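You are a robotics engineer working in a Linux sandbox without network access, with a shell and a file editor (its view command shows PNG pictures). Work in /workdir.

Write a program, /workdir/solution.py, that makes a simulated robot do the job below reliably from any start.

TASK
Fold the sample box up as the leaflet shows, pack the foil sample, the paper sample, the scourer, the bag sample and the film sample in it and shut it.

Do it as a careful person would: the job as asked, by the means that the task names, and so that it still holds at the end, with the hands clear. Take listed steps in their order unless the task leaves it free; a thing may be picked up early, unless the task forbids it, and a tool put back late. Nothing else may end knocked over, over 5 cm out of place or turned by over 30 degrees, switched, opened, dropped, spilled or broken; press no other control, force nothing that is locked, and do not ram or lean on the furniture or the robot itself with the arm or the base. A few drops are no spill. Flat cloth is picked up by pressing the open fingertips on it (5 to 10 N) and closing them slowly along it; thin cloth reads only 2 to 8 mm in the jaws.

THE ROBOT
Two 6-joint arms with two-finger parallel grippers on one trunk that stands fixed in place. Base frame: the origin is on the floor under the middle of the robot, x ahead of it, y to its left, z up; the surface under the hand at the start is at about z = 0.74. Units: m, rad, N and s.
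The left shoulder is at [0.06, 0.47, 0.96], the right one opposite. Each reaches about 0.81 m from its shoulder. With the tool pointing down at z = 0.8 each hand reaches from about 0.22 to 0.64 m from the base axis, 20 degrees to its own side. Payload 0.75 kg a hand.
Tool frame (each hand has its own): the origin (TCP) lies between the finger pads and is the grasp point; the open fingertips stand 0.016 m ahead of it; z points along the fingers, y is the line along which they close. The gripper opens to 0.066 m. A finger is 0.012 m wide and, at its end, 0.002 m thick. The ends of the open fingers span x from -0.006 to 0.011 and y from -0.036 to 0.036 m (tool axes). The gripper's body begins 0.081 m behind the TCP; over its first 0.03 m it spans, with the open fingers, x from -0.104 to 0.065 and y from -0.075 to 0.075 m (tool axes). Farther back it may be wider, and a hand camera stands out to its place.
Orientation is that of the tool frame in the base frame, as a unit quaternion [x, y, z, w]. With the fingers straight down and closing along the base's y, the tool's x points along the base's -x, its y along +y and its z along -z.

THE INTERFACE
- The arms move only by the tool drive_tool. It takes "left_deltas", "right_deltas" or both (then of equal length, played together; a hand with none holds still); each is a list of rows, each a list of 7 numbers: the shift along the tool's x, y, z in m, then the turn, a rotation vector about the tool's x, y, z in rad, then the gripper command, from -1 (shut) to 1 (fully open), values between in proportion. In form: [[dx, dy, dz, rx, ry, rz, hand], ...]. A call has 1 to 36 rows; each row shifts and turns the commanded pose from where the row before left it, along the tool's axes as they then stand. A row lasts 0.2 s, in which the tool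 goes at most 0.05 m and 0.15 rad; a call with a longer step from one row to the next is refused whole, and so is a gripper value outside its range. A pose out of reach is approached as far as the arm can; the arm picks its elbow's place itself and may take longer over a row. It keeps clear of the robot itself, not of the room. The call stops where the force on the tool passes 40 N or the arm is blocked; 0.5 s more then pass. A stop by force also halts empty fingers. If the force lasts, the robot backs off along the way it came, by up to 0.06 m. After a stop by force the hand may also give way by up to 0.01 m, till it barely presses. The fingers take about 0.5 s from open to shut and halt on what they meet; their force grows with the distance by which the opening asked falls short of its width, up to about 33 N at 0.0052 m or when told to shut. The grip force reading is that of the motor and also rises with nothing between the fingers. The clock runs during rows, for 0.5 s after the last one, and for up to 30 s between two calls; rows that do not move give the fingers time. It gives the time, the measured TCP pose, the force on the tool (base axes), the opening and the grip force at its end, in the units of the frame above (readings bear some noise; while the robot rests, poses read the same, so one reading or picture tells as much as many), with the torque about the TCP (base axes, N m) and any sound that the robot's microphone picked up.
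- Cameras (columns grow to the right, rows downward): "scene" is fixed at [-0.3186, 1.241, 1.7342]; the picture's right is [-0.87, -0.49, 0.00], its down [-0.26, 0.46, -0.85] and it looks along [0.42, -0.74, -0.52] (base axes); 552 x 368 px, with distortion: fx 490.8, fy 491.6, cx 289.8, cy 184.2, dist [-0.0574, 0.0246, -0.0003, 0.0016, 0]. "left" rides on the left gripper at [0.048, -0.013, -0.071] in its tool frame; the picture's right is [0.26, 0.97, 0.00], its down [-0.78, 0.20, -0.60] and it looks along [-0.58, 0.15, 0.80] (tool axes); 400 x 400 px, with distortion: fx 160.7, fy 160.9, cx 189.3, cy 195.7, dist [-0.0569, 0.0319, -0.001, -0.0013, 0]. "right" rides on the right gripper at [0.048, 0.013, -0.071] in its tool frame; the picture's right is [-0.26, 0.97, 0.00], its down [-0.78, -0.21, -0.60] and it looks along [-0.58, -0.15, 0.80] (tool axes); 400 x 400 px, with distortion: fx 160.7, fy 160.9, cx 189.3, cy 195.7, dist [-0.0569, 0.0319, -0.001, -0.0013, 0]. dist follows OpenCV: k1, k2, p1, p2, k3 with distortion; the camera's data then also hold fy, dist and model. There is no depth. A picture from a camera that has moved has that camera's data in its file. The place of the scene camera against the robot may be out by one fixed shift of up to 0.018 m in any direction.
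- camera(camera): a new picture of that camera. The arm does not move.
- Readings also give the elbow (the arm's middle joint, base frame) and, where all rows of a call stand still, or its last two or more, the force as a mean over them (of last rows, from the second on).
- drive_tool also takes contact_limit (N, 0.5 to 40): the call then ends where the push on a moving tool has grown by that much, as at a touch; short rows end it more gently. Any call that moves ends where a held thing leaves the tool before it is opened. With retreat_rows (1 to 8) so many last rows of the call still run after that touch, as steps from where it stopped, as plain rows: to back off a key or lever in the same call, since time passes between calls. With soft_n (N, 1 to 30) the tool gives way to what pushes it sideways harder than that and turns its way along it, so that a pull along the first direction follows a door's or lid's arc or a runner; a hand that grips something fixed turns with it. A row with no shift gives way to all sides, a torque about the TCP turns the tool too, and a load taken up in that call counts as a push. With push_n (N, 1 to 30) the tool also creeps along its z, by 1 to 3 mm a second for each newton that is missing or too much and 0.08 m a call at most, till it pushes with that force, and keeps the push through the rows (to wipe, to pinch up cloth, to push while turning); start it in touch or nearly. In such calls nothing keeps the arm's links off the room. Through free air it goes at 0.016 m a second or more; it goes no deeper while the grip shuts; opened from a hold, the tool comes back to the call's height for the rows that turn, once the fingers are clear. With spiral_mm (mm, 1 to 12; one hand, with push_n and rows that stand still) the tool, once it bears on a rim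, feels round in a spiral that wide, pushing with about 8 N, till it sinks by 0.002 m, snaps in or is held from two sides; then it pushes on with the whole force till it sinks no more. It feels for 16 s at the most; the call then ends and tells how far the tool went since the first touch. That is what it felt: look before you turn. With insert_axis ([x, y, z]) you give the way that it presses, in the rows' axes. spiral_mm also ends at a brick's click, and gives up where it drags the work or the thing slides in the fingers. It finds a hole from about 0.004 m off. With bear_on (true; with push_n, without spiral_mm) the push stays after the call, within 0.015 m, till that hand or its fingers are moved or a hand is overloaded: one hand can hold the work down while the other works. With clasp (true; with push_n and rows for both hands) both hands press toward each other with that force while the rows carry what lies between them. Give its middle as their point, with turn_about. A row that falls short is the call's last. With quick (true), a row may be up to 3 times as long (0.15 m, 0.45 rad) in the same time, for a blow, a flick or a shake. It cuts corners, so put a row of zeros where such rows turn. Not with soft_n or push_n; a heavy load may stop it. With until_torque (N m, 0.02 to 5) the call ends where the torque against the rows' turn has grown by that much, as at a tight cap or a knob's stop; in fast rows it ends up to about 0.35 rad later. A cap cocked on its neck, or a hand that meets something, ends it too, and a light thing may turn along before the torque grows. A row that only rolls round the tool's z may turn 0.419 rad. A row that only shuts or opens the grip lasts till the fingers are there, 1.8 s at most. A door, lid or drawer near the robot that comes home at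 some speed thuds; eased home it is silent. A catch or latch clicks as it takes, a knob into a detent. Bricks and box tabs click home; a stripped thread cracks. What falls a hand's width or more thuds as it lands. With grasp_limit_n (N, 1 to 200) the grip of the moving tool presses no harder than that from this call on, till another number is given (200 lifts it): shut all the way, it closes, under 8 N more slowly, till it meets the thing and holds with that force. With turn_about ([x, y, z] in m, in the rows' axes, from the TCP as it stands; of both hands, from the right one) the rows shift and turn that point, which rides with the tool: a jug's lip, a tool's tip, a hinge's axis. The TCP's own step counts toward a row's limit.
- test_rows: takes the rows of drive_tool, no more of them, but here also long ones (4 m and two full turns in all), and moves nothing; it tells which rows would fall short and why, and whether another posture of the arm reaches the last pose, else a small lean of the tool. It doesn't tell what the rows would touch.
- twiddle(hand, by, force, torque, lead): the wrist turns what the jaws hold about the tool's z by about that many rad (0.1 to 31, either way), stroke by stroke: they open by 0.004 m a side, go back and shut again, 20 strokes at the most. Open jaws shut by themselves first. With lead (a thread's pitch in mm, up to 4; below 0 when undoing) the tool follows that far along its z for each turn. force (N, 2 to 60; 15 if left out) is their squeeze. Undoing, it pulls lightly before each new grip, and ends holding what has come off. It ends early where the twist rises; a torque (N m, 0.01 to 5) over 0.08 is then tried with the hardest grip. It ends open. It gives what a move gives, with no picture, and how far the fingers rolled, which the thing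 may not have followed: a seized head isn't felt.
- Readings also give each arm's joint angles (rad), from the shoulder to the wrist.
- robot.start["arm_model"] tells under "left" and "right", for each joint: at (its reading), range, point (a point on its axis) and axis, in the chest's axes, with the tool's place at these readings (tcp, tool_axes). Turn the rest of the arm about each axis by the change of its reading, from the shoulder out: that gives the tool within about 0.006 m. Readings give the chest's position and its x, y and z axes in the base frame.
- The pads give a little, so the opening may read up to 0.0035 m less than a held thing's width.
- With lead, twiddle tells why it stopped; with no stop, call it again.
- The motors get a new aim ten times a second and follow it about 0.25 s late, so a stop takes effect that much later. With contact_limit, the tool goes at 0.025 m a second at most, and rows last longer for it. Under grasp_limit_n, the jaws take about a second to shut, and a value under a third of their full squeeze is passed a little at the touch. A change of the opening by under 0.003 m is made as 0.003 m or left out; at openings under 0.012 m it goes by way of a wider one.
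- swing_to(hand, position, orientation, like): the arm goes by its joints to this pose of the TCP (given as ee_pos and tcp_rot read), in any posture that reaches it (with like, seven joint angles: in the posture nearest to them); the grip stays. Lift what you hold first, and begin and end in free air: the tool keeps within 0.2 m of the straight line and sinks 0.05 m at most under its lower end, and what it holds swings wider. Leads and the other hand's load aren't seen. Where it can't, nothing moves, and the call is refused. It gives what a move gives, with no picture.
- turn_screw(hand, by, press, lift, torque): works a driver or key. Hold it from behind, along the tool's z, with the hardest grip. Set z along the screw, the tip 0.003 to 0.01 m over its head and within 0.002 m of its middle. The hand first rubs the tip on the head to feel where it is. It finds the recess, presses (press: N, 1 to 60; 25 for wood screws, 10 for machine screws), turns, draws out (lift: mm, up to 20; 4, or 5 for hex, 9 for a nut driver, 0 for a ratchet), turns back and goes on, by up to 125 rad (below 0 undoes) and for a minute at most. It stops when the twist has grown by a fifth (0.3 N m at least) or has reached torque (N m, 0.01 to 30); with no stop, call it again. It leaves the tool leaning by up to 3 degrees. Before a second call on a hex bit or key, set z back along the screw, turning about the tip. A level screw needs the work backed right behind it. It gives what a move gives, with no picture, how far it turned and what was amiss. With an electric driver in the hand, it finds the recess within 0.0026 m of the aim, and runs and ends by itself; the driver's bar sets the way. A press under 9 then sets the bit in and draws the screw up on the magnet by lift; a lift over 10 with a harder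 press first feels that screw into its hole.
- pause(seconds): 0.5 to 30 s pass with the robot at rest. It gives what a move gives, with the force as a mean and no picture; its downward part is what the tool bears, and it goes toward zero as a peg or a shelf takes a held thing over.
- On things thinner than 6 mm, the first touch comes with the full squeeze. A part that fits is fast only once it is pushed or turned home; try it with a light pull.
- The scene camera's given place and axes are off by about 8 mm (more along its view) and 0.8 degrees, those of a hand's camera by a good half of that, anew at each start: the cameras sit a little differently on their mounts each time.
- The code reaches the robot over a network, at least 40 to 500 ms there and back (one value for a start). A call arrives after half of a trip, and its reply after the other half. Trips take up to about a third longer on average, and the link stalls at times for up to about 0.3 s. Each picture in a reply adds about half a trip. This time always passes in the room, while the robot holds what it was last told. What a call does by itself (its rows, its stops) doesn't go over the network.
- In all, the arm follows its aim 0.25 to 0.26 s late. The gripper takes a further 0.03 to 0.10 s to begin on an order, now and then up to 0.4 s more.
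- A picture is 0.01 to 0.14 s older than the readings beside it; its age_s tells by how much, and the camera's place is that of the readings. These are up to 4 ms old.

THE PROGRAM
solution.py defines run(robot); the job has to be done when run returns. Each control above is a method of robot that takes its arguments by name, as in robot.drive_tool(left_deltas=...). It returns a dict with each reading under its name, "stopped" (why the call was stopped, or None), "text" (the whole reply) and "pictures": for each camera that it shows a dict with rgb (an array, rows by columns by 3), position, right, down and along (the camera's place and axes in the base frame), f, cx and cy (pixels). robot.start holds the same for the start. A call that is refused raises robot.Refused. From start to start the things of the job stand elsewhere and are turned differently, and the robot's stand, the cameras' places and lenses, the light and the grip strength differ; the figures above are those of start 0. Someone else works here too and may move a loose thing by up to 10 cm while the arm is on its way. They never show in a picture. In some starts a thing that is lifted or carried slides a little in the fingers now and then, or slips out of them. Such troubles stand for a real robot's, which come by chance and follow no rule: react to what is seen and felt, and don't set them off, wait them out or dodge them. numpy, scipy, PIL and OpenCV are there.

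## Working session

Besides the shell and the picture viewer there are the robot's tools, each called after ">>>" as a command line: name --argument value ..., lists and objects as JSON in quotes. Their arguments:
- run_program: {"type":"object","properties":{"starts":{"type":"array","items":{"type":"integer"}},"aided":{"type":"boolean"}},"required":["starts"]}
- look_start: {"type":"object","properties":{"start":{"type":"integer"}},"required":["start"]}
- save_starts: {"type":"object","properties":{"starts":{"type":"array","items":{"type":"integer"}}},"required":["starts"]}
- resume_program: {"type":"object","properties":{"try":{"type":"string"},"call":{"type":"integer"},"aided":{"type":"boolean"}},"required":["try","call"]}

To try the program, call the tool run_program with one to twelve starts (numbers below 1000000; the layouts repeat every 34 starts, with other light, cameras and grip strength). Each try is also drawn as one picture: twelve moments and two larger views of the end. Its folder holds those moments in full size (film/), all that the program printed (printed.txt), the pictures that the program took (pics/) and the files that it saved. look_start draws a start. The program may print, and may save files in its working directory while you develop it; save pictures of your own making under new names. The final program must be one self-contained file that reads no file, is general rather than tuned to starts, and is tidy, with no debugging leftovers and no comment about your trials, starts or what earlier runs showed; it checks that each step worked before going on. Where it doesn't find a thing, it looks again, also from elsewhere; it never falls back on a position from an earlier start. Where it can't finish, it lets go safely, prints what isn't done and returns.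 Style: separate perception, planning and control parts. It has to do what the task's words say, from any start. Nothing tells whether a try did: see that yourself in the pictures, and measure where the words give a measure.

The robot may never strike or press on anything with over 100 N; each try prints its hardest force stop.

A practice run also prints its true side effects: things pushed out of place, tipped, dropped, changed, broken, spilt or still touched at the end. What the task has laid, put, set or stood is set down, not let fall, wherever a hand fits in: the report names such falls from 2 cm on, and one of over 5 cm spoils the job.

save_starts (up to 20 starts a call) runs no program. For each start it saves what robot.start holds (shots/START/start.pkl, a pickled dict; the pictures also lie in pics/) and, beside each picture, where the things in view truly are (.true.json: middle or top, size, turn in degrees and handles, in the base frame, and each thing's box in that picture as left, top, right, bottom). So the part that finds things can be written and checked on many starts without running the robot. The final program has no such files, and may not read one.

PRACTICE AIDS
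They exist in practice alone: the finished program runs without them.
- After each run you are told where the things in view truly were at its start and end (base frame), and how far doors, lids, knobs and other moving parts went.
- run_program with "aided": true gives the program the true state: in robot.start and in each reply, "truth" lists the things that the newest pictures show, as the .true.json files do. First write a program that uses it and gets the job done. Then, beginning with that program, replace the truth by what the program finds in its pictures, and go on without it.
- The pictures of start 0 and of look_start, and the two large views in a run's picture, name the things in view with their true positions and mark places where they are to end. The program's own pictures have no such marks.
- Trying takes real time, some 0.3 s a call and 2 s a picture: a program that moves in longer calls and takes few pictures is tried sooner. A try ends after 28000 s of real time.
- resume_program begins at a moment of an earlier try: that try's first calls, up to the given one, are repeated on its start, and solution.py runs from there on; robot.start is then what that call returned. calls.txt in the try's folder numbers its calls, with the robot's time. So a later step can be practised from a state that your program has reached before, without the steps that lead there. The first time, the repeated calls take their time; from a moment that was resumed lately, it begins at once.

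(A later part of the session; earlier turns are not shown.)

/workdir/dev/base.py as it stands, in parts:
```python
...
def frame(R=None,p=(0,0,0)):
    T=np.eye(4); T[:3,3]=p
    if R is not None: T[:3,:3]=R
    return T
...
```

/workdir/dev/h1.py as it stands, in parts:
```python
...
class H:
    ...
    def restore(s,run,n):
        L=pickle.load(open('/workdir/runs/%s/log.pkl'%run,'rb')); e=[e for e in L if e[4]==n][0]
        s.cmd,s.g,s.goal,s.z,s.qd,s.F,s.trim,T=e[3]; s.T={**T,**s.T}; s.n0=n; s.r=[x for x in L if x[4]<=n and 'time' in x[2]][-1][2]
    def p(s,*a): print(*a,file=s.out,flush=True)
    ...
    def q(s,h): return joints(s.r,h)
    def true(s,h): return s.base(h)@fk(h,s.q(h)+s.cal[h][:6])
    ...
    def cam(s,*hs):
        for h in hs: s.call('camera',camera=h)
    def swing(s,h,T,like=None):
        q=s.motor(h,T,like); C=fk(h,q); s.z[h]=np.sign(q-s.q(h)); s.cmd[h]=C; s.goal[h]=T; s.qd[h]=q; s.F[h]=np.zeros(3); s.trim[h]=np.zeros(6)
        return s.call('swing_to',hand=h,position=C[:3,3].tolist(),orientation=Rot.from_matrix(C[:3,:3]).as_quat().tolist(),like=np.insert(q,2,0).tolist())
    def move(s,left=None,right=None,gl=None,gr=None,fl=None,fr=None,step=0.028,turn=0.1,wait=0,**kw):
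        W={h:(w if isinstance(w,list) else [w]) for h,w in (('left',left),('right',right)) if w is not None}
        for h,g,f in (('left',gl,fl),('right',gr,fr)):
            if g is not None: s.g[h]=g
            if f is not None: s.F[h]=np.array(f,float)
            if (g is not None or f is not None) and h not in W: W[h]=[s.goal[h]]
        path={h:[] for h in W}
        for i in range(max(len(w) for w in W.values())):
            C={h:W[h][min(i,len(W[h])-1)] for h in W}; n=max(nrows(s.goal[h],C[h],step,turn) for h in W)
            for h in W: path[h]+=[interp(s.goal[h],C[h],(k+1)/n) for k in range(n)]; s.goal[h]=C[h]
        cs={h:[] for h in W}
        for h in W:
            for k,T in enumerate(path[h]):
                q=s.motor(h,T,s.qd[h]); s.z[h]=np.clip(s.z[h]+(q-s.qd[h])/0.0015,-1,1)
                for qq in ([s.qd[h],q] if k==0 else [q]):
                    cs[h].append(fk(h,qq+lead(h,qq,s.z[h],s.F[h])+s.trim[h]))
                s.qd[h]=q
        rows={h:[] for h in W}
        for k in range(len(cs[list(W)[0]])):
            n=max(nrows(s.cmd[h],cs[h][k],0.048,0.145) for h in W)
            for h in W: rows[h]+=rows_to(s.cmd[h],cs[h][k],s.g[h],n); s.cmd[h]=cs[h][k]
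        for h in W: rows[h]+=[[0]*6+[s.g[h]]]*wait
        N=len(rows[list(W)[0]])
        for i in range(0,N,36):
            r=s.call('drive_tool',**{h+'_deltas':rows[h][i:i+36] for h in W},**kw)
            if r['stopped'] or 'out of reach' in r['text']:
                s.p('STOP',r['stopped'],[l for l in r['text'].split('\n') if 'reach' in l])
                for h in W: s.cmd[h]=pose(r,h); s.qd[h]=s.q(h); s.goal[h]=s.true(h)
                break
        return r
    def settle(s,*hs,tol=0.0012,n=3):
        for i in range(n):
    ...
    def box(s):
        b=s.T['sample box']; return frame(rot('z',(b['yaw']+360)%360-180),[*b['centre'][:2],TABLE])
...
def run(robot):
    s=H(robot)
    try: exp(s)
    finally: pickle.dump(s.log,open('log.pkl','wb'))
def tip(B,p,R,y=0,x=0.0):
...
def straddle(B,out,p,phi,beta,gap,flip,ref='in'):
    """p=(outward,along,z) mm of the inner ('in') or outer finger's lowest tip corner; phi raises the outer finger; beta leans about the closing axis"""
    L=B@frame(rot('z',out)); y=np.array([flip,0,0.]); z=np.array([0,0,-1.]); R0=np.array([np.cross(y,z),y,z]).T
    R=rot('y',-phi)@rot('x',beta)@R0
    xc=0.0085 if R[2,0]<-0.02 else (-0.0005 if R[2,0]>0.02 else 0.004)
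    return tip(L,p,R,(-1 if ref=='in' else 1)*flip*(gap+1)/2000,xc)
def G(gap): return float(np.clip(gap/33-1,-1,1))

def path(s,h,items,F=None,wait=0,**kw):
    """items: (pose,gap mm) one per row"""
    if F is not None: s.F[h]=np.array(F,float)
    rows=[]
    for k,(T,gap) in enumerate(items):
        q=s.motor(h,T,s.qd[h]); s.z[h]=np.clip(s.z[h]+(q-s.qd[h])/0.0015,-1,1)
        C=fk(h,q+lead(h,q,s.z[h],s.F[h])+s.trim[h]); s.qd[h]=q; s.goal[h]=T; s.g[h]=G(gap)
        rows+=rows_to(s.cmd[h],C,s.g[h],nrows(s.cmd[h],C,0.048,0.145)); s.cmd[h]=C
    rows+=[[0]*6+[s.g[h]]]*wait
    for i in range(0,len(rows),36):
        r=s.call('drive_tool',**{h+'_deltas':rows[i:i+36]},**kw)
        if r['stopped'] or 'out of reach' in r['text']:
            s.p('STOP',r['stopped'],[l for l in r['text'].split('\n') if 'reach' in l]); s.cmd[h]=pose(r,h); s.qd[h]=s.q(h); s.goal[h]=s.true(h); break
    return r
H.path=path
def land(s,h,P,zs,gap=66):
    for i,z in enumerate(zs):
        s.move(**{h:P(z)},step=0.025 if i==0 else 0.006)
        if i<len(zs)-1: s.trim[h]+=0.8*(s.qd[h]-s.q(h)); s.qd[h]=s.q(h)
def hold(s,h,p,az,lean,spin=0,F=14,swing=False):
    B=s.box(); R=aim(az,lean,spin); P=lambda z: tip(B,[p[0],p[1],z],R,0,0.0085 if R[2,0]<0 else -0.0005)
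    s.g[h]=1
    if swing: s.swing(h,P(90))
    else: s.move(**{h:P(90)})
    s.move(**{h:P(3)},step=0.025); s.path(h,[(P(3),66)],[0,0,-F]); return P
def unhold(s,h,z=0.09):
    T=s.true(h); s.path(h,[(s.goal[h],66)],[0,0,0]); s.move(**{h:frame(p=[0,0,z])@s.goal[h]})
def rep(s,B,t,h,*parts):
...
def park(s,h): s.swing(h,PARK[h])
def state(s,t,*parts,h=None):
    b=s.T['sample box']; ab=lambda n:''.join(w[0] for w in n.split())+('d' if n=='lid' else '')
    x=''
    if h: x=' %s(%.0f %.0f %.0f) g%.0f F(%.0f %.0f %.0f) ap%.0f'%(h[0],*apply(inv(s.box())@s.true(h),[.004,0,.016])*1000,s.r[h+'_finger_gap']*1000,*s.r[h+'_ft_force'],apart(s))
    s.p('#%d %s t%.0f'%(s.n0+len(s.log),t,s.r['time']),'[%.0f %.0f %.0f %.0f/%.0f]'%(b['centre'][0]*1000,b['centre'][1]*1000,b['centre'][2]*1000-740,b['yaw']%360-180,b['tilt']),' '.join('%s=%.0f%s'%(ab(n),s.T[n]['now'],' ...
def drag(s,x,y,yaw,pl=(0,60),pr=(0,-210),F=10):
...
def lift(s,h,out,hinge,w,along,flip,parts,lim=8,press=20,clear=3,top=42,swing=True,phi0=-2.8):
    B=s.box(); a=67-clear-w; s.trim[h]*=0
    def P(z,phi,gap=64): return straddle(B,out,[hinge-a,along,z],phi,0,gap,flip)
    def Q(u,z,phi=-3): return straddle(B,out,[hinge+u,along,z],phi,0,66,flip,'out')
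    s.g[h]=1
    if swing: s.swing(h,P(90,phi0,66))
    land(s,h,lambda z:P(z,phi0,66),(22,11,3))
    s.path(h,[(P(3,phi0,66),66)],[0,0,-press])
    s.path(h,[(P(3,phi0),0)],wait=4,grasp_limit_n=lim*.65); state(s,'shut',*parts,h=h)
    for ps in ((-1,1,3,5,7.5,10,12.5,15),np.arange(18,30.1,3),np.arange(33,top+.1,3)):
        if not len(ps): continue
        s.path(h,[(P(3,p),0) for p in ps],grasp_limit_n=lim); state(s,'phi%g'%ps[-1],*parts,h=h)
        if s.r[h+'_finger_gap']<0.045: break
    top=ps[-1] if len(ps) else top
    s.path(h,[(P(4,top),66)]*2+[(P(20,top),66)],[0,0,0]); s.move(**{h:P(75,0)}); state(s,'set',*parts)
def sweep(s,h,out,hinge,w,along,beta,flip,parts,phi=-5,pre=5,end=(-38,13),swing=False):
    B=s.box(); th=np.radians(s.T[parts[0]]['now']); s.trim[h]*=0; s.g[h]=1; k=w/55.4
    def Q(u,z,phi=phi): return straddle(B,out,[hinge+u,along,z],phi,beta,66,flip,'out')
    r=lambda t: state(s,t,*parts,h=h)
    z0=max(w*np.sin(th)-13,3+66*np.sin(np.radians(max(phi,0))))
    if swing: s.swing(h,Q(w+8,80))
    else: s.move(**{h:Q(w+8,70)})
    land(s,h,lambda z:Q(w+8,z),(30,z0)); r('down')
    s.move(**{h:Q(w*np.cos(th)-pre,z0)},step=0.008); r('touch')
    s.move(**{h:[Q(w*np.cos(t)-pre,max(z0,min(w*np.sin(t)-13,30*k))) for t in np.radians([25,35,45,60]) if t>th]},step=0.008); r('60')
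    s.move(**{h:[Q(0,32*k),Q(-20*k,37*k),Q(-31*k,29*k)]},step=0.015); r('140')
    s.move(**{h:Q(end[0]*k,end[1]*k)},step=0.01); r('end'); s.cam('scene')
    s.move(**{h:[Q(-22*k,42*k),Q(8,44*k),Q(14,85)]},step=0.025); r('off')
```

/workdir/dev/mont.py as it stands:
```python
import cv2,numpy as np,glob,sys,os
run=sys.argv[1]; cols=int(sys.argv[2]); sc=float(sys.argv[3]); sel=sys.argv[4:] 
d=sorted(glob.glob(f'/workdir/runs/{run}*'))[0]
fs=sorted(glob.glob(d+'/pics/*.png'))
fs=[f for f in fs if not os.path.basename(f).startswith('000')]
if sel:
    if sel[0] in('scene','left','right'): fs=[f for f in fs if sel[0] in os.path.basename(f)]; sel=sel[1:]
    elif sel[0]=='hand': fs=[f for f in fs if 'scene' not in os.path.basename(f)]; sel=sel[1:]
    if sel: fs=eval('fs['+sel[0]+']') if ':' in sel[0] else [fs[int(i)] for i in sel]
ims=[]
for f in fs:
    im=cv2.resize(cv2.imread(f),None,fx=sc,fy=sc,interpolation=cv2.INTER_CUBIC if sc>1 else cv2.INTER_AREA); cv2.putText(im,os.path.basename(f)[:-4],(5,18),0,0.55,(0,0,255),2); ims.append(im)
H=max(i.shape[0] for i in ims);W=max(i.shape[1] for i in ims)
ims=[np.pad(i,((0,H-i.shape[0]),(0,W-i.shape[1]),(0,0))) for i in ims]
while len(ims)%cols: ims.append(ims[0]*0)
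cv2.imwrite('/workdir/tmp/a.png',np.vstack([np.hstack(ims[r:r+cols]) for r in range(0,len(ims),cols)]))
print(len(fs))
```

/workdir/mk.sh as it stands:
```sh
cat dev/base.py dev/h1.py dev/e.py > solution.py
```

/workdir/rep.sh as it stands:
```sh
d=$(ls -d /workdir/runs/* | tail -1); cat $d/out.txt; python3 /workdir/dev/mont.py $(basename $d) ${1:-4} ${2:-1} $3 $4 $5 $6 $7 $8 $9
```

View /workdir/tmp/a.png

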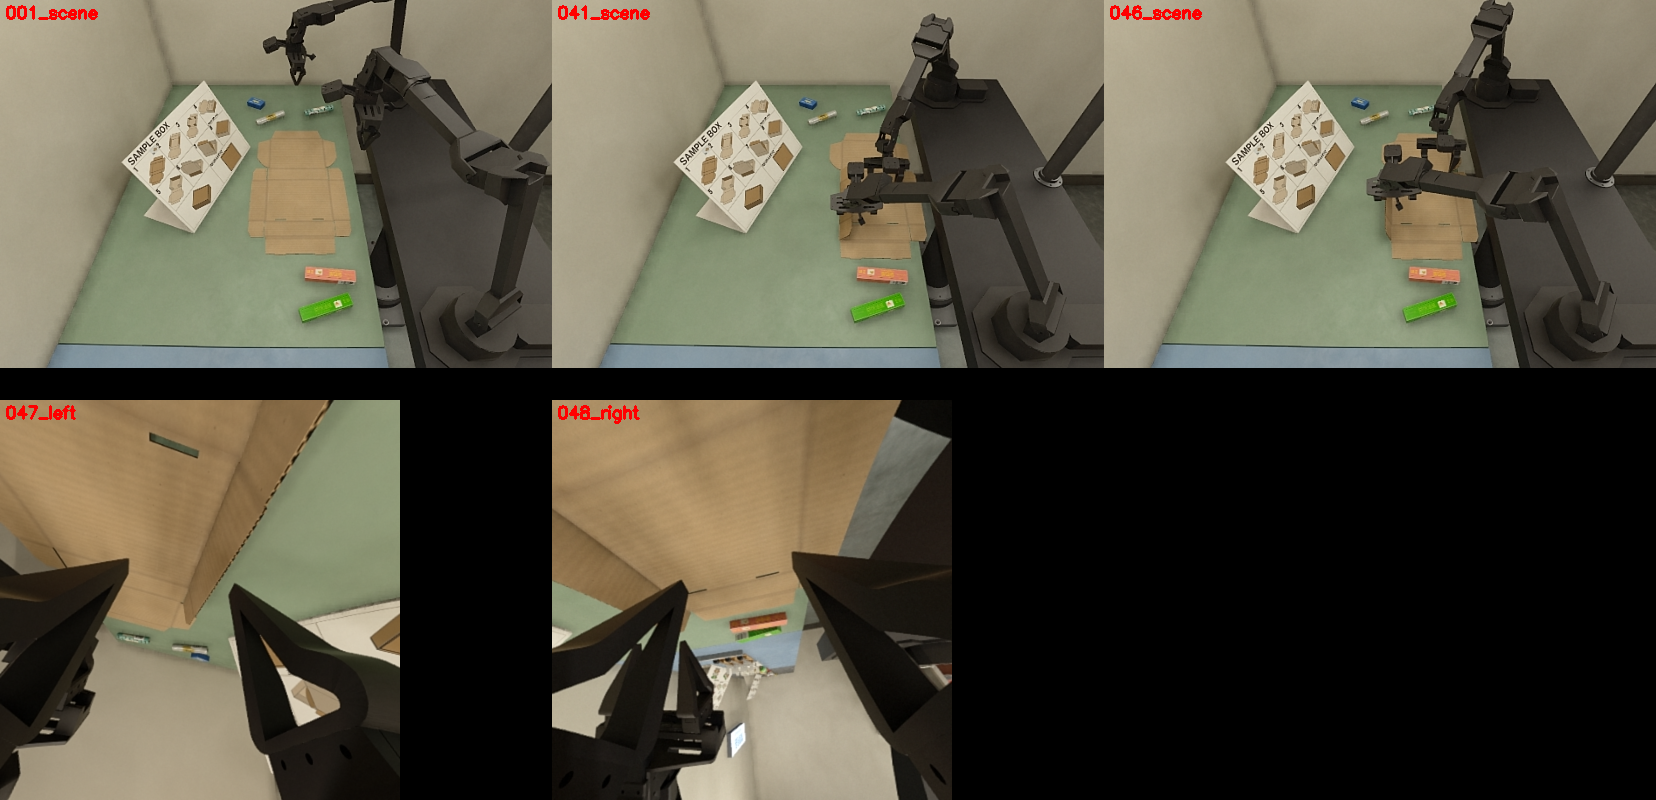

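```bash
cd /workdir; python3 - <<'E'
s=open('dev/h1.py').read()
i=s.index('def sweep(')
s=s[:i]+'''def fix(s,h,gain=0.8):
    s.trim[h]+=gain*(s.qd[h]-s.q(h)); s.qd[h]=s.q(h)
def sweep(s,h,out,hinge,w,along,beta,flip,parts,phi=-5,pre=5,end=(-36,17),swing=False):
    B=s.box(); th=np.radians(s.T[parts[0]]['now']); s.trim[h]*=0; s.g[h]=1; k=w/55.4
    def Q(u,z,phi=phi): return straddle(B,out,[hinge+u,along,z],phi,beta,66,flip,'out')
    r=lambda t: state(s,t,*parts,h=h)
    z0=max(w*np.sin(th)-13,3+66*np.sin(np.radians(max(phi,0))))
    if swing: s.swing(h,Q(w+8,80))
    else: s.move(**{h:Q(w+8,70)})
    land(s,h,lambda z:Q(w+8,z),(30,z0))
    s.move(**{h:[Q(w*np.cos(th)-pre,z0)]+[Q(w*np.cos(t)-pre,max(z0,min(w*np.sin(t)-13,30*k))) for t in np.radians([25,35,45,60]) if t>th]},step=0.008); r('60')
    fix(s,h,0.6); s.move(**{h:[Q(0,32*k),Q(-20*k,37*k),Q(-31*k,29*k)]},step=0.015); r('140')
    for i in range(3): fix(s,h); s.move(**{h:Q(end[0]*k,end[1]*k)},step=0.01); r('end')
    s.trim[h]*=0; s.move(**{h:[Q(-22*k,42*k),Q(8,44*k),Q(14,85)]},step=0.025); r('off')
def ear(s,h,sx,sy,flip,part,side,beta=22,z=16,swing=False):
    """sx: +1 far, sy: +1 front"""
    B=s.box(); out=0 if sx>0 else 180; s.trim[h]*=0; s.g[h]=1
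    def A(u,v,z=z,gap=66): return straddle(B,out,[107.5+u,sx*sy*(85.6+v),z],0,-beta*sx*sy,gap,flip,'in'),gap
    r=lambda t: state(s,t,part,side,h=h)
    if swing: s.swing(h,A(30,40,95)[0])
    else: s.move(**{h:A(30,40,95)[0]})
    land(s,h,lambda z:A(30,40,z)[0],(50,z)); r('down')
    s.path(h,[A(*p) for p in ((18,40),(4,40),(-10,38),(-22,32),(-32,22),(-38,10),(-40,-2))]); r('90')
    fix(s,h,.6); s.path(h,[A(*p) for p in ((-39,-13),(-35,-23),(-33,-31))]); r('130')
    fix(s,h,.6); s.path(h,[A(u,v,z,g) for u,v,g in ((-30,-36,56),(-27,-38,44),(-24,-39,32),(-21,-39,22))],wait=2,grasp_limit_n=12); r('crimp'); s.cam('scene')
    s.trim[h]*=0; s.path(h,[A(u,v,zz,g) for u,v,zz,g in ((-28,-36,z,50),(-38,-22,z,66),(-44,0,z,66),(-42,16,z,66),(-42,22,45,66),(-42,22,75,66),(-42,22,100,66))]); r('off')
'''
open('dev/h1.py','w').write(s)
E
cat > dev/e.py <<'E'
def exp(s):
    s.restore('035_start8',22); s.cam('scene')
    hold(s,'right',(-40,-55),90,24,swing=True,F=16)
    sweep(s,'left',0,109,55.4,60,-24,1,['left side','left front ear'])
    ear(s,'left',1,1,1,'left front ear','left side')
    unhold(s,'right'); park(s,'right')
    hold(s,'left',(-30,50),-90,24,swing=True,F=16)
    ear(s,'right',1,-1,-1,'left back ear','left side',swing=True)
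    unhold(s,'left'); s.cam('scene'); state(s,'done','left side','left front ear','left back ear')
E
sh mk.sh; python3 dev/dry.py 035_start8 22; cat tmp/dry/out.txt | tail -12
```

```text
dry ok 51
#35 off t18 [365 35 2 -2/0] ls=17 lfe=2 l(94 54 111) g66 F(-21 14 0) ap89
#38 down t22 [365 35 2 -2/0] lfe=2 ls=17 l(170 121 17) g66 F(-21 14 0) ap181
#39 90 t24 [365 35 2 -2/0] lfe=2 ls=17 l(102 76 20) g66 F(-21 14 0) ap102
#40 130 t25 [365 35 2 -2/0] lfe=2 ls=17 l(108 49 19) g66 F(-21 14 0) ap91
#41 crimp t27 [365 35 2 -2/0] lfe=2 ls=17 l(101 39 38) g60 F(-21 14 0) ap75
#43 off t29 [365 35 2 -2/0] lfe=2 ls=17 l(103 102 121) g66 F(-21 14 0) ap125
#52 down t42 [365 35 2 -2/0] lbe=0 ls=17 r(173 -123 18) g66 F(6 2 -1) ap174
#53 90 t44 [365 35 2 -2/0] lbe=0 ls=17 r(104 -77 22) g66 F(6 2 -1) ap93
#54 130 t45 [365 35 2 -2/0] lbe=0 ls=17 r(109 -50 20) g66 F(6 2 -1) ap82
#55 crimp t47 [365 35 2 -2/0] lbe=0 ls=17 r(102 -38 42) g60 F(6 2 -1) ap65
#57 off t49 [365 35 2 -2/0] lbe=0 ls=17 r(106 -99 132) g66 F(6 2 -1) ap117
#60 done t51 [365 35 2 -2/0] ls=17 lfe=2 lbe=0
```

>>> resume_program --try "runs/035_start8" --call 22 --aided true

```text
start 8: the program crashed; ended at 80 s after 27 calls; force stops 2, the hardest at 40 N; side effects: trial box on the floor; picture: runs/036_start8/film.png
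truly, at the start (base frame, m): sample box middle [0.435, 0.021, 0.741], turned -179.0 degrees; foil sample middle [0.352, 0.297, 0.751], turned -5.0 degrees; sample box inside top [0.435, 0.019, 0.743], turned -179.0 degrees; paper sample middle [0.37, 0.386, 0.751], turned -163.0 degrees; scourer middle [0.618, -0.522, 0.751], turned 153.0 degrees; bag sample middle [0.338, -0.469, 0.753], turned 20.0 degrees; film sample middle [0.549, -0.414, 0.753], turned 32.0 degrees; sample box lid flap middle [0.439, -0.315, 0.741], turned to 0.0 degrees (shut 90.0, open 0.0); sample box lid middle [0.437, -0.208, 0.741], turned to 0.0 degrees (shut 90.0, open 0.0); sample box left lid wing middle [0.563, -0.21, 0.741], turned to 0.0 degrees (shut 90.0, open 0.0); sample box right lid wing middle [0.311, -0.213, 0.741], turned to 0.0 degrees (shut 90.0, open 0.0); sample box right side middle [0.298, 0.019, 0.741], turned to 0.0 degrees (shut 90.0, open 0.0); sample box right front ear middle [0.297, 0.134, 0.741], turned to -0.0 degrees (shut 90.0, open 0.0); sample box back wall middle [0.436, -0.096, 0.741], turned to -0.0 degrees (shut 90.0, open 0.0); sample box front wall middle [0.433, 0.137, 0.741], turned to -0.0 degrees (shut 90.0, open 0.0); sample box right back ear middle [0.3, -0.096, 0.741], turned to 0.0 degrees (shut 90.0, open 0.0)
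truly, at the end (base frame, m): sample box middle [0.559, -0.39, 0.032], turned -113.0 degrees; foil sample middle [0.352, 0.297, 0.751], turned -5.0 degrees; paper sample middle [0.37, 0.386, 0.751], turned -163.0 degrees; scourer middle [0.618, -0.522, 0.751], turned 153.0 degrees; bag sample middle [0.338, -0.469, 0.753], turned 20.0 degrees; film sample middle [0.549, -0.414, 0.753], turned 32.0 degrees
truly, parts that move: sample box lid flap turns from 90 (shut) to 0 (open) degrees: 0 at the start, -0.1 to 0 on the way, -0 at the end; sample box lid turns from 90 (shut) to 0 (open) degrees: 0 at the start, -1 to 0.4 on the way, 0 at the end; sample box left lid wing turns from 90 (shut) to 0 (open) degrees: 0 at the start, 0 to 0 on the way, 0 at the end; sample box right lid wing turns from 90 (shut) to 0 (open) degrees: 0 at the start, 0 to 0 on the way, 0 at the end; sample box right side turns from 90 (shut) to 0 (open) degrees: 0 at the start, -0.1 to 0 on the way, -0.1 at the end; sample box right front ear turns from 90 (shut) to 0 (open) degrees: -0 at the start, -0 to 6.4 on the way, 0.7 at the end; sample box back wall turns from 90 (shut) to 0 (open) degrees: -0 at the start, -0.1 to 3.9 on the way, 3.4 at the end; sample box front wall turns from 90 (shut) to 0 (open) degrees: -0 at the start, -7.6 to 6.8 on the way, -0 at the end
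Traceback (most recent call last):
  File "solution.py", line 157, in run
    try: exp(s)
         ~~~^^^
  File "solution.py", line 284, in exp
    ear(s,'right',1,-1,-1,'left back ear','left side',swing=True)
    ~~~^^^^^^^^^^^^^^^^^^^^^^^^^^^^^^^^^^^^^^^^^^^^^^^^^^^^^^^^^^
  File "solution.py", line 270, in ear
    if swing: s.swing(h,A(30,40,95)[0])
              ~~~~~~~^^^^^^^^^^^^^^^^^^
  File "solution.py", line 109, in swing
    q=s.motor(h,T,like); C=fk(h,q); s.z[h]=np.sign(q-s.q(h)); s.cmd[h]=C; s.goal[h]=T; s.qd[h]=q; s.F[h]=np.zeros(3); s.trim[h]=np.zeros(6)
  File "solution.py", line 99, in motor
    if q is None or margin(q-s.cal[h][:6])<0.01: raise Exception('unreachable %s %s %s'%(h,T[:3,3],q))
                                                 ^^^^^^^^^^^^^^^^^^^^^^^^^^^^^^^^^^^^^^^^^^^^^^^^^^^^^
Exception: unreachable right [ 0.74  -0.281  0.853] None
```

```bash
cd /workdir; sh rep.sh 2 1.3
```

```text
#30 60 t49 [362 35 1 -1/0] ls=51 lfe=2 l(110 59 33) g66 F(25 -10 -7) ap99
#31 140 t51 [361 35 1 0/0] ls=125 lfe=1 l(56 55 37) g66 F(22 -10 -7) ap60
#32 end t52 [361 35 1 0/0] ls=136 lfe=-2 l(51 52 31) g66 F(10 1 14) ap51
#33 end t54 [361 35 1 0/0] ls=141 lfe=-11 l(48 52 29) g66 F(-4 9 16) ap49
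#34 end t55 [361 35 1 0/0] ls=145 lfe=-21 l(48 51 28) g66 F(-10 15 20) ap49
#35 off t57 [361 35 1 0/0] ls=79 lfe=-8 l(95 53 87) g66 F(-4 1 -9) ap82
#38 down t62 [361 35 1 0/0] lfe=-2 ls=79 l(170 123 17) g66 F(-2 1 5) ap175
#39 90 t64 [360 33 4 0/2] lfe=18 ls=115 l(130 108 22) g64 F(-5 24 8) ap124
STOP stopped in row 3 (left hand): the force on the tool passed its limit at 40 N (the readings are from after the stop); the commanded pose is now the measured one []
#40 130 t66 [365 23 4 -5/2] lfe=18 ls=114 l(130 113 22) g65 F(14 -7 0) ap135
#41 crimp t68 [327 -16 5 -11/2] lfe=20 ls=113 l(108 108 24) g23 F(23 -9 -8) ap70
STOP stopped in row 7 (left hand): the force on the tool passed its limit at 40 N (the readings are from after the stop); the commanded pose is now the measured one []
#43 off t71 [321 26 20 4/8] lfe=7 ls=101 l(135 105 56) g66 F(5 -3 1) ap105
2
```

```bash
cd /workdir; python3 - <<'E'
s=open('dev/h1.py').read()
i=s.index('def ear(')
s=s[:i]+'''def ear(s,h,sx,sy,flip,part,side,beta=22,z=10,swing=False):
    """sx: +1 far, sy: +1 front"""
    B=s.box(); out=0 if sx>0 else 180; s.trim[h]*=0; s.g[h]=1
    def A(u,v,z=z,gap=66,ref='in'): return straddle(B,out,[107.5+u,sx*sy*(85.6+v),z],0,-beta*sx*sy,gap,flip,ref),gap
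    O=lambda u,v,z=z,gap=66: A(u,v,z,gap,'out')
    r=lambda t: state(s,t,part,side,h=h)
    if swing: s.swing(h,O(24,46,95)[0])
    else: s.move(**{h:O(24,46,95)[0]})
    land(s,h,lambda z:O(24,46,z)[0],(50,z)); r('down')
    s.path(h,[O(*p) for p in ((12,46),(0,46),(-12,44),(-23,38),(-33,28),(-40,16),(-42,4))]); r('90')
    fix(s,h,.6); s.path(h,[O(*p) for p in ((-42,-4),(-41,-10))]); r('110')
    s.trim[h]*=0; s.path(h,[O(*p) for p in ((-42,10),(-42,30),(-42,55),(-20,58),(5,58),(30,58))]); r('back')
    s.path(h,[A(*p) for p in ((-33,42),(-34,28),(-38,15),(-40,2))]); r('90')
    fix(s,h,.6); s.path(h,[A(*p) for p in ((-39,-9),(-36,-19),(-34,-27))]); r('130')
    fix(s,h,.6); s.path(h,[A(u,v,z,g) for u,v,g in ((-30,-32,56),(-27,-34,44),(-24,-35,32),(-20,-35,22))],wait=2,grasp_limit_n=12); r('crimp'); s.cam('scene')
    s.trim[h]*=0; s.path(h,[A(u,v,zz,g) for u,v,zz,g in ((-28,-32,z,50),(-38,-20,z,66),(-44,0,z,66),(-42,18,z,66),(-42,24,45,66),(-42,24,75,66),(-42,24,100,66))]); r('off')
'''
s=s.replace("s.goal[h]=s.true(h); break\n    return r","s.goal[h]=s.true(h)\n            if 'force' in (r['stopped'] or ''): raise Exception('force')\n            break\n    return r")
s=s.replace("""    finally: pickle.dump""","""    except Exception as e:
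        if hasattr(robot,'minap'): raise
        s.p('EXC',e); s.cam('scene','left','right')
    finally: pickle.dump""")
open('dev/h1.py','w').write(s)
E
cat > dev/e.py <<'E'
def exp(s):
    s.restore('036_start8',35); s.cam('scene')
    ear(s,'left',1,1,1,'left front ear','left side')
    unhold(s,'right'); park(s,'right')
    hold(s,'left',(-30,50),-90,24,swing=True,F=16)
    ear(s,'right',1,-1,-1,'left back ear','left side',swing=True)
    unhold(s,'left'); s.cam('scene'); state(s,'done','left side','left front ear','left back ear')
E
sh mk.sh; python3 dev/dry.py 036_start8 35; head -40 runs/036_start8/calls.txt | cut -c1-60 | tail -8
```

```text
dry ok 41
33 53.5 s drive_tool
34 54.6 s drive_tool
35 57.0 s drive_tool
36 58.8 s drive_tool
37 60.1 s drive_tool
38 62.3 s drive_tool
39 64.5 s drive_tool
40 66.2 s drive_tool
```

>>> resume_program --try "runs/036_start8" --call 35 --aided true

```text
start 8: the program ran to its end; ended at 106 s after 32 calls; force stops 0; side effects: none; picture: runs/037_start8/film.png
truly, at the start (base frame, m): sample box middle [0.435, 0.021, 0.741], turned -179.0 degrees; foil sample middle [0.352, 0.297, 0.751], turned -5.0 degrees; sample box inside top [0.435, 0.019, 0.743], turned -179.0 degrees; paper sample middle [0.37, 0.386, 0.751], turned -163.0 degrees; scourer middle [0.618, -0.522, 0.751], turned 153.0 degrees; bag sample middle [0.338, -0.469, 0.753], turned 20.0 degrees; film sample middle [0.549, -0.414, 0.753], turned 32.0 degrees; sample box lid flap middle [0.439, -0.315, 0.741], turned to 0.0 degrees (shut 90.0, open 0.0); sample box lid middle [0.437, -0.208, 0.741], turned to 0.0 degrees (shut 90.0, open 0.0); sample box left lid wing middle [0.563, -0.21, 0.741], turned to 0.0 degrees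 (shut 90.0, open 0.0); sample box right lid wing middle [0.311, -0.213, 0.741], turned to 0.0 degrees (shut 90.0, open 0.0); sample box right side middle [0.298, 0.019, 0.741], turned to 0.0 degrees (shut 90.0, open 0.0); sample box right front ear middle [0.297, 0.134, 0.741], turned to -0.0 degrees (shut 90.0, open 0.0); sample box back wall middle [0.436, -0.096, 0.741], turned to -0.0 degrees (shut 90.0, open 0.0); sample box front wall middle [0.433, 0.137, 0.741], turned to -0.0 degrees (shut 90.0, open 0.0); sample box right back ear middle [0.3, -0.096, 0.741], turned to 0.0 degrees (shut 90.0, open 0.0)
truly, at the end (base frame, m): sample box middle [0.36, 0.038, 0.742], turned 180.0 degrees; foil sample middle [0.352, 0.297, 0.751], turned -5.0 degrees; sample box inside top [0.36, 0.036, 0.743], turned 180.0 degrees; paper sample middle [0.37, 0.386, 0.751], turned -163.0 degrees; scourer middle [0.618, -0.522, 0.751], turned 153.0 degrees; bag sample middle [0.338, -0.469, 0.753], turned 20.0 degrees; film sample middle [0.549, -0.414, 0.753], turned 32.0 degrees; sample box left back ear middle [0.447, -0.053, 0.775], turned to 79.8 degrees (shut 90.0, open 0.0); sample box front wall middle [0.36, 0.155, 0.742], turned to 0.0 degrees (shut 90.0, open 0.0); sample box left side middle [0.476, 0.038, 0.768], turned to 75.8 degrees (shut 90.0, open 0.0); sample box left front ear middle [0.448, 0.129, 0.775], turned to 78.8 degrees (shut 90.0, open 0.0); sample box wall top middle [0.36, 0.186, 0.742], turned to 0.1 degrees (shut 90.0, open 0.0); sample box back wall middle [0.36, -0.079, 0.742], turned to -0.0 degrees (shut 90.0, open 0.0); sample box right side middle [0.223, 0.038, 0.742], turned to 0.0 degrees (shut 90.0, open 0.0); sample box right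 front ear middle [0.224, 0.153, 0.742], turned to 0.7 degrees (shut 90.0, open 0.0); sample box inner wall middle [0.36, 0.216, 0.742], turned to -0.0 degrees (shut 90.0, open 0.0)
truly, parts that move: sample box lid flap turns from 90 (shut) to 0 (open) degrees: 0 at the start, -0.1 to 0 on the way, -0.1 at the end; sample box lid turns from 90 (shut) to 0 (open) degrees: 0 at the start, -0.1 to 0 on the way, 0 at the end; sample box left lid wing turns from 90 (shut) to 0 (open) degrees: 0 at the start, 0 to 0 on the way, 0 at the end; sample box right lid wing turns from 90 (shut) to 0 (open) degrees: 0 at the start, 0 to 0 on the way, 0 at the end; sample box right side turns from 90 (shut) to 0 (open) degrees: 0 at the start, 0 to 0 on the way, 0 at the end; sample box right front ear turns from 90 (shut) to 0 (open) degrees: -0 at the start, -0 to 0.7 on the way, 0.7 at the end; sample box back wall turns from 90 (shut) to 0 (open) degrees: -0 at the start, -0 to 0.1 on the way, -0 at the end; sample box front wall turns from 90 (shut) to 0 (open) degrees: -0 at the start, -0 to -0 on the way, 0 at the end
```

```bash
cd /workdir; sh rep.sh 3 1
```

```text
#39 down t63 [361 35 1 0/0] lfe=-8 ls=79 l(98 129 11) g66 F(2 -1 6) ap115
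#40 90 t65 [361 35 1 0/0] lfe=95 ls=79 l(32 87 10) g66 F(-12 10 6) ap37
#41 110 t66 [361 35 1 0/0] lfe=115 ls=76 l(34 72 11) g66 F(-12 12 4) ap31
#42 back t68 [361 35 1 0/0] lfe=57 ls=75 l(102 141 11) g66 F(-15 7 4) ap126
#43 90 t70 [361 34 1 0/0] lfe=96 ls=75 l(99 87 11) g66 F(-16 11 4) ap94
#44 130 t71 [361 34 1 0/0] lfe=132 ls=71 l(108 58 10) g66 F(-16 11 5) ap93
#45 crimp t73 [361 34 1 0/0] lfe=148 ls=80 l(100 47 12) g35 F(11 -7 -1) ap83
#47 off t76 [361 34 1 0/0] lfe=79 ls=78 l(97 109 100) g66 F(-3 0 -9) ap117
#56 down t90 [361 38 1 0/0] lbe=-8 ls=78 r(100 -128 11) g66 F(1 1 5) ap104
#57 90 t92 [361 38 1 0/0] lbe=97 ls=79 r(34 -89 10) g66 F(-13 -14 4) ap28
#58 110 t93 [361 39 1 0/0] lbe=120 ls=79 r(34 -74 13) g66 F(-13 -16 4) ap19
#59 back t95 [361 39 1 0/0] lbe=60 ls=79? r(102 -142 11) g66 F(-15 -10 3) ap114
#60 90 t96 [361 39 1 0/0] lbe=98 ls=76 r(101 -88 9) g66 F(-18 -14 5) ap85
#61 130 t98 [360 39 1 0/0] lbe=134 ls=69 r(108 -58 11) g66 F(-20 -18 4) ap82
#62 crimp t100 [360 39 1 0/0] lbe=150 ls=77 r(101 -48 11) g35 F(14 11 -1) ap74
#64 off t102 [360 39 1 0/0] lbe=80 ls=76 r(101 -108 101) g66 F(-2 -1 -8) ap109
#67 done t105 [360 38 2 0/0] ls=76 lfe=79 lbe=80
4
```

View /workdir/tmp/a.png

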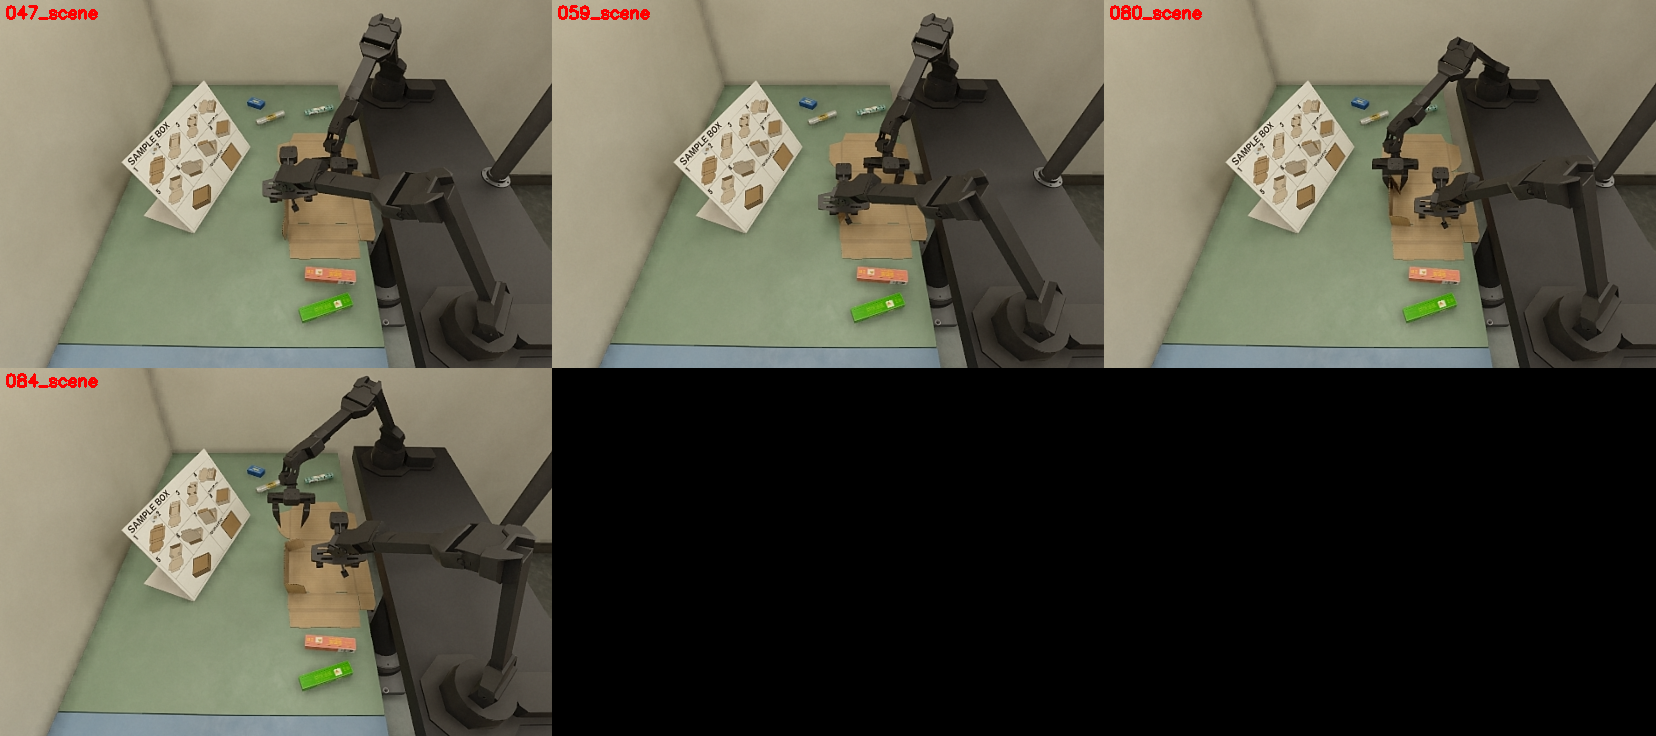

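```bash
cd /workdir; sed -i 's/wait=2,grasp_limit_n=12/wait=4,grasp_limit_n=12/' dev/h1.py; cat > dev/e.py <<'E'
def exp(s):
    s.restore('037_start8',67); s.cam('scene')
    park(s,'left')
    drag(s,0.425,0.03,-4,pl=(0,40))
    park(s,'right')
    lift(s,'left',180,109,53.6,-115,-1,['right side','right front ear'],top=48)
    hold(s,'right',(20,-45),70,24,swing=True,F=16)
    sweep(s,'left',180,109,55.4,-60,24,-1,['right side','right front ear'])
    ear(s,'left',-1,1,-1,'right front ear','right side')
    unhold(s,'right'); park(s,'right')
    hold(s,'left',(20,45),-70,24,swing=True,F=16)
    ear(s,'right',-1,-1,1,'right back ear','right side',swing=True)
    unhold(s,'left'); park(s,'right'); s.cam('scene'); state(s,'done','right side','right front ear','right back ear')
    lift(s,'left',90,151,52.7,0,1,['front wall','wall top','inner wall'],top=42)
    s.cam('scene')
E
sh mk.sh; python3 dev/dry.py 037_start8 67; grep -o 'ap-*[0-9]*' tmp/dry/out.txt | tr '\n' ' '
```

```text
dry ok 110
ap341 ap335 ap340 ap353 ap70 ap42 ap33 ap35 ap33 ap62 ap101 ap23 ap16 ap115 ap79 ap72 ap63 ap104 ap98 ap22 ap15 ap114 ap79 ap72 ap62 ap103 ap457 ap397 ap346 ap313 
```

```bash
cd /workdir; python3 - <<'E'
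s=open('dev/h1.py').read()
s=s.replace("def hold(s,h,p,az,lean,spin=0,F=14,swing=False):","def hold(s,h,p,az,lean,spin=0,F=14,swing=False,gap=24):")
s=s.replace("""    s.g[h]=1
    if swing: s.swing(h,P(90))
    else: s.move(**{h:P(90)})
    s.move(**{h:P(3)},step=0.025); s.path(h,[(P(3),66)],[0,0,-F]); return P""","""    s.g[h]=G(gap)
    if swing: s.swing(h,P(110))
    else: s.move(**{h:P(110)})
    s.move(**{h:P(3)},step=0.025); s.path(h,[(P(3),gap)],[0,0,-F]); return P""")
s=s.replace("s.path(h,[(s.goal[h],66)],[0,0,0]); s.move(**{h:frame(p=[0,0,z])@s.goal[h]})","s.path(h,[(s.goal[h],(s.g[h]+1)*33)],[0,0,0]); s.move(**{h:frame(p=[0,0,z])@s.goal[h]})")
s=s.replace("O=lambda u,v,z=z,gap=66:","O=lambda u,v,z=z,gap=44:").replace("if swing: s.swing(h,O(24,46,95)[0])","s.g[h]=G(44)\n    if swing: s.swing(h,O(24,46,95)[0])").replace("(-42,55),(-20,58),(5,58),(30,58))]); r('back')","(-42,55),(-20,58),(0,58),(14,58))]); r('back')")
s=s.replace("[A(*p) for p in ((-33,42),(-34,28),(-38,15),(-40,2))]","[A(*p,z,56) for p in ((-33,42),(-34,28),(-38,15),(-40,2))]")
open('dev/h1.py','w').write(s)
E
sed -i 's/(20,-45),70/(40,-45),70/; s/(20,45),-70/(40,45),-70/' dev/e.py; sh mk.sh; python3 dev/dry.py 037_start8 67; grep -o 'ap-*[0-9]*' tmp/dry/out.txt | tr '\n' ' '
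```

```text
dry ok 110
ap341 ap335 ap340 ap353 ap83 ap55 ap51 ap53 ap51 ap76 ap126 ap47 ap42 ap126 ap93 ap84 ap76 ap115 ap123 ap46 ap41 ap125 ap92 ap84 ap74 ap114 ap457 ap397 ap346 ap313 
```

>>> resume_program --try "runs/037_start8" --call 67 --aided true

```text
start 8: the program crashed; ended at 140 s after 21 calls; force stops 1, the hardest at 40 N; side effects: trial box front is still touched; picture: runs/038_start8/film.png
truly, at the start (base frame, m): sample box middle [0.435, 0.021, 0.741], turned -179.0 degrees; foil sample middle [0.352, 0.297, 0.751], turned -5.0 degrees; sample box inside top [0.435, 0.019, 0.743], turned -179.0 degrees; paper sample middle [0.37, 0.386, 0.751], turned -163.0 degrees; scourer middle [0.618, -0.522, 0.751], turned 153.0 degrees; bag sample middle [0.338, -0.469, 0.753], turned 20.0 degrees; film sample middle [0.549, -0.414, 0.753], turned 32.0 degrees; sample box lid flap middle [0.439, -0.315, 0.741], turned to 0.0 degrees (shut 90.0, open 0.0); sample box lid middle [0.437, -0.208, 0.741], turned to 0.0 degrees (shut 90.0, open 0.0); sample box left lid wing middle [0.563, -0.21, 0.741], turned to 0.0 degrees (shut 90.0, open 0.0); sample box right lid wing middle [0.311, -0.213, 0.741], turned to 0.0 degrees (shut 90.0, open 0.0); sample box right side middle [0.298, 0.019, 0.741], turned to 0.0 degrees (shut 90.0, open 0.0); sample box right front ear middle [0.297, 0.134, 0.741], turned to -0.0 degrees (shut 90.0, open 0.0); sample box back wall middle [0.436, -0.096, 0.741], turned to -0.0 degrees (shut 90.0, open 0.0); sample box front wall middle [0.433, 0.137, 0.741], turned to -0.0 degrees (shut 90.0, open 0.0); sample box right back ear middle [0.3, -0.096, 0.741], turned to 0.0 degrees (shut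 90.0, open 0.0)
truly, at the end (base frame, m): sample box middle [0.427, 0.033, 0.742], turned 174.0 degrees; foil sample middle [0.352, 0.297, 0.751], turned -5.0 degrees; sample box inside top [0.427, 0.031, 0.743], turned 174.0 degrees; paper sample middle [0.37, 0.386, 0.751], turned -163.0 degrees; scourer middle [0.618, -0.522, 0.751], turned 153.0 degrees; bag sample middle [0.338, -0.469, 0.753], turned 20.0 degrees; film sample middle [0.549, -0.414, 0.753], turned 32.0 degrees; sample box right front ear middle [0.305, 0.162, 0.749], turned to 0.3 degrees (shut 90.0, open 0.0); sample box right side middle [0.292, 0.048, 0.749], turned to 14.8 degrees (shut 90.0, open 0.0); sample box front wall middle [0.44, 0.149, 0.741], turned to 0.0 degrees (shut 90.0, open 0.0); sample box wall top middle [0.443, 0.18, 0.742], turned to 0.3 degrees (shut 90.0, open 0.0); sample box inner wall middle [0.447, 0.21, 0.742], turned to -0.0 degrees (shut 90.0, open 0.0); sample box left front ear middle [0.524, 0.114, 0.775], turned to 78.6 degrees (shut 90.0, open 0.0); sample box right back ear middle [0.279, -0.066, 0.749], turned to 1.1 degrees (shut 90.0, open 0.0); sample box lid flap middle [0.39, -0.3, 0.742], turned to 0.0 degrees (shut 90.0, open 0.0); sample box left side middle [0.542, 0.02, 0.768], turned to 75.8 degrees (shut 90.0, open 0.0)
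truly, parts that move: sample box lid flap turns from 90 (shut) to 0 (open) degrees: 0 at the start, -0.1 to 0 on the way, 0 at the end; sample box lid turns from 90 (shut) to 0 (open) degrees: 0 at the start, 0 to 0 on the way, 0 at the end; sample box left lid wing turns from 90 (shut) to 0 (open) degrees: 0 at the start, 0 to 0 on the way, 0 at the end; sample box right lid wing turns from 90 (shut) to 0 (open) degrees: 0 at the start, 0 to 0 on the way, 0 at the end; sample box right side turns from 90 (shut) to 0 (open) degrees: 0 at the start, 0 to 40.1 on the way, 14.8 at the end; sample box right front ear turns from 90 (shut) to 0 (open) degrees: -0 at the start, -0 to 16.1 on the way, 0.3 at the end; sample box back wall turns from 90 (shut) to 0 (open) degrees: -0 at the start, -0.6 to -0 on the way, -0.6 at the end; sample box front wall turns from 90 (shut) to 0 (open) degrees: -0 at the start, -0 to 1 on the way, 0 at the end
Traceback (most recent call last):
  File "solution.py", line 157, in run
    try: exp(s)
         ~~~^^^
  File "solution.py", line 292, in exp
    lift(s,'left',180,109,53.6,-115,-1,['right side','right front ear'],top=48)
    ~~~~^^^^^^^^^^^^^^^^^^^^^^^^^^^^^^^^^^^^^^^^^^^^^^^^^^^^^^^^^^^^^^^^^^^^^^^
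  File "solution.py", line 255, in lift
    s.path(h,[(P(4,top),66)]*2+[(P(20,top),66)],[0,0,0]); s.move(**{h:P(75,0)}); state(s,'set',*parts)
    ~~~~~~^^^^^^^^^^^^^^^^^^^^^^^^^^^^^^^^^^^^^^^^^^^^^^
  File "solution.py", line 185, in path
    if 'force' in (r['stopped'] or ''): raise Exception('force')
                                        ^^^^^^^^^^^^^^^^^^^^^^^^
Exception: force
```

```bash
cd /workdir; sh rep.sh 3 1
```

```text
#74 drag t117 [414 31 1 -2/0] 
#75 drag t118 [420 30 1 -3/0] 
#77 drag t121 [420 30 2 -3/0] 
#84 shut t132 [419 30 2 -3/0] rs=0 rfe=1 l(-132 115 1) g60 F(3 -8 18) ap327
#85 phi15 t135 [417 31 2 -5/0] rs=12 rfe=10 l(-130 117 9) g59 F(-14 6 16) ap323
#86 phi30 t137 [421 32 2 -6/0] rs=24 rfe=14 l(-126 116 16) g58 F(-19 7 22) ap323
#87 phi48 t139 [425 33 3 -6/1] rs=40 rfe=16 l(-122 118 21) g56 F(-23 8 28) ap329
STOP stopped in row 2 (left hand): the force on the tool passed its limit at 40 N (the readings are from after the stop); the commanded pose is now the measured one []
2
```

```bash
cd /workdir; python3 - <<'E'
s=open('dev/h1.py').read()
s=s.replace("s.path(h,[(P(3,p),0) for p in ps],grasp_limit_n=lim); state","s.path(h,[(P(3+2*np.sin(np.radians(max(p,0))),p),0) for p in ps],[0,0,-press*(1 if ps[0]<10 else .85 if ps[0]<25 else .7)],grasp_limit_n=lim); state")
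s=s.replace("s.path(h,[(P(4,top),66)]*2+[(P(20,top),66)],[0,0,0])","s.path(h,[(P(6,top),0),(P(9,top),66),(P(14,top),66),(P(24,top),66)],[0,0,0])")
open('dev/h1.py','w').write(s)
e=open('dev/e.py').read()
e=e.replace("s.restore('037_start8',67)","s.restore('038_start8',77)").replace("    park(s,'left')\n    drag(s,0.425,0.03,-4,pl=(0,40))\n","").replace("top=48","top=45")
open('dev/e.py','w').write(e)
E
sh mk.sh; python3 dev/dry.py 038_start8 77
```

```text
dry ok 97
```

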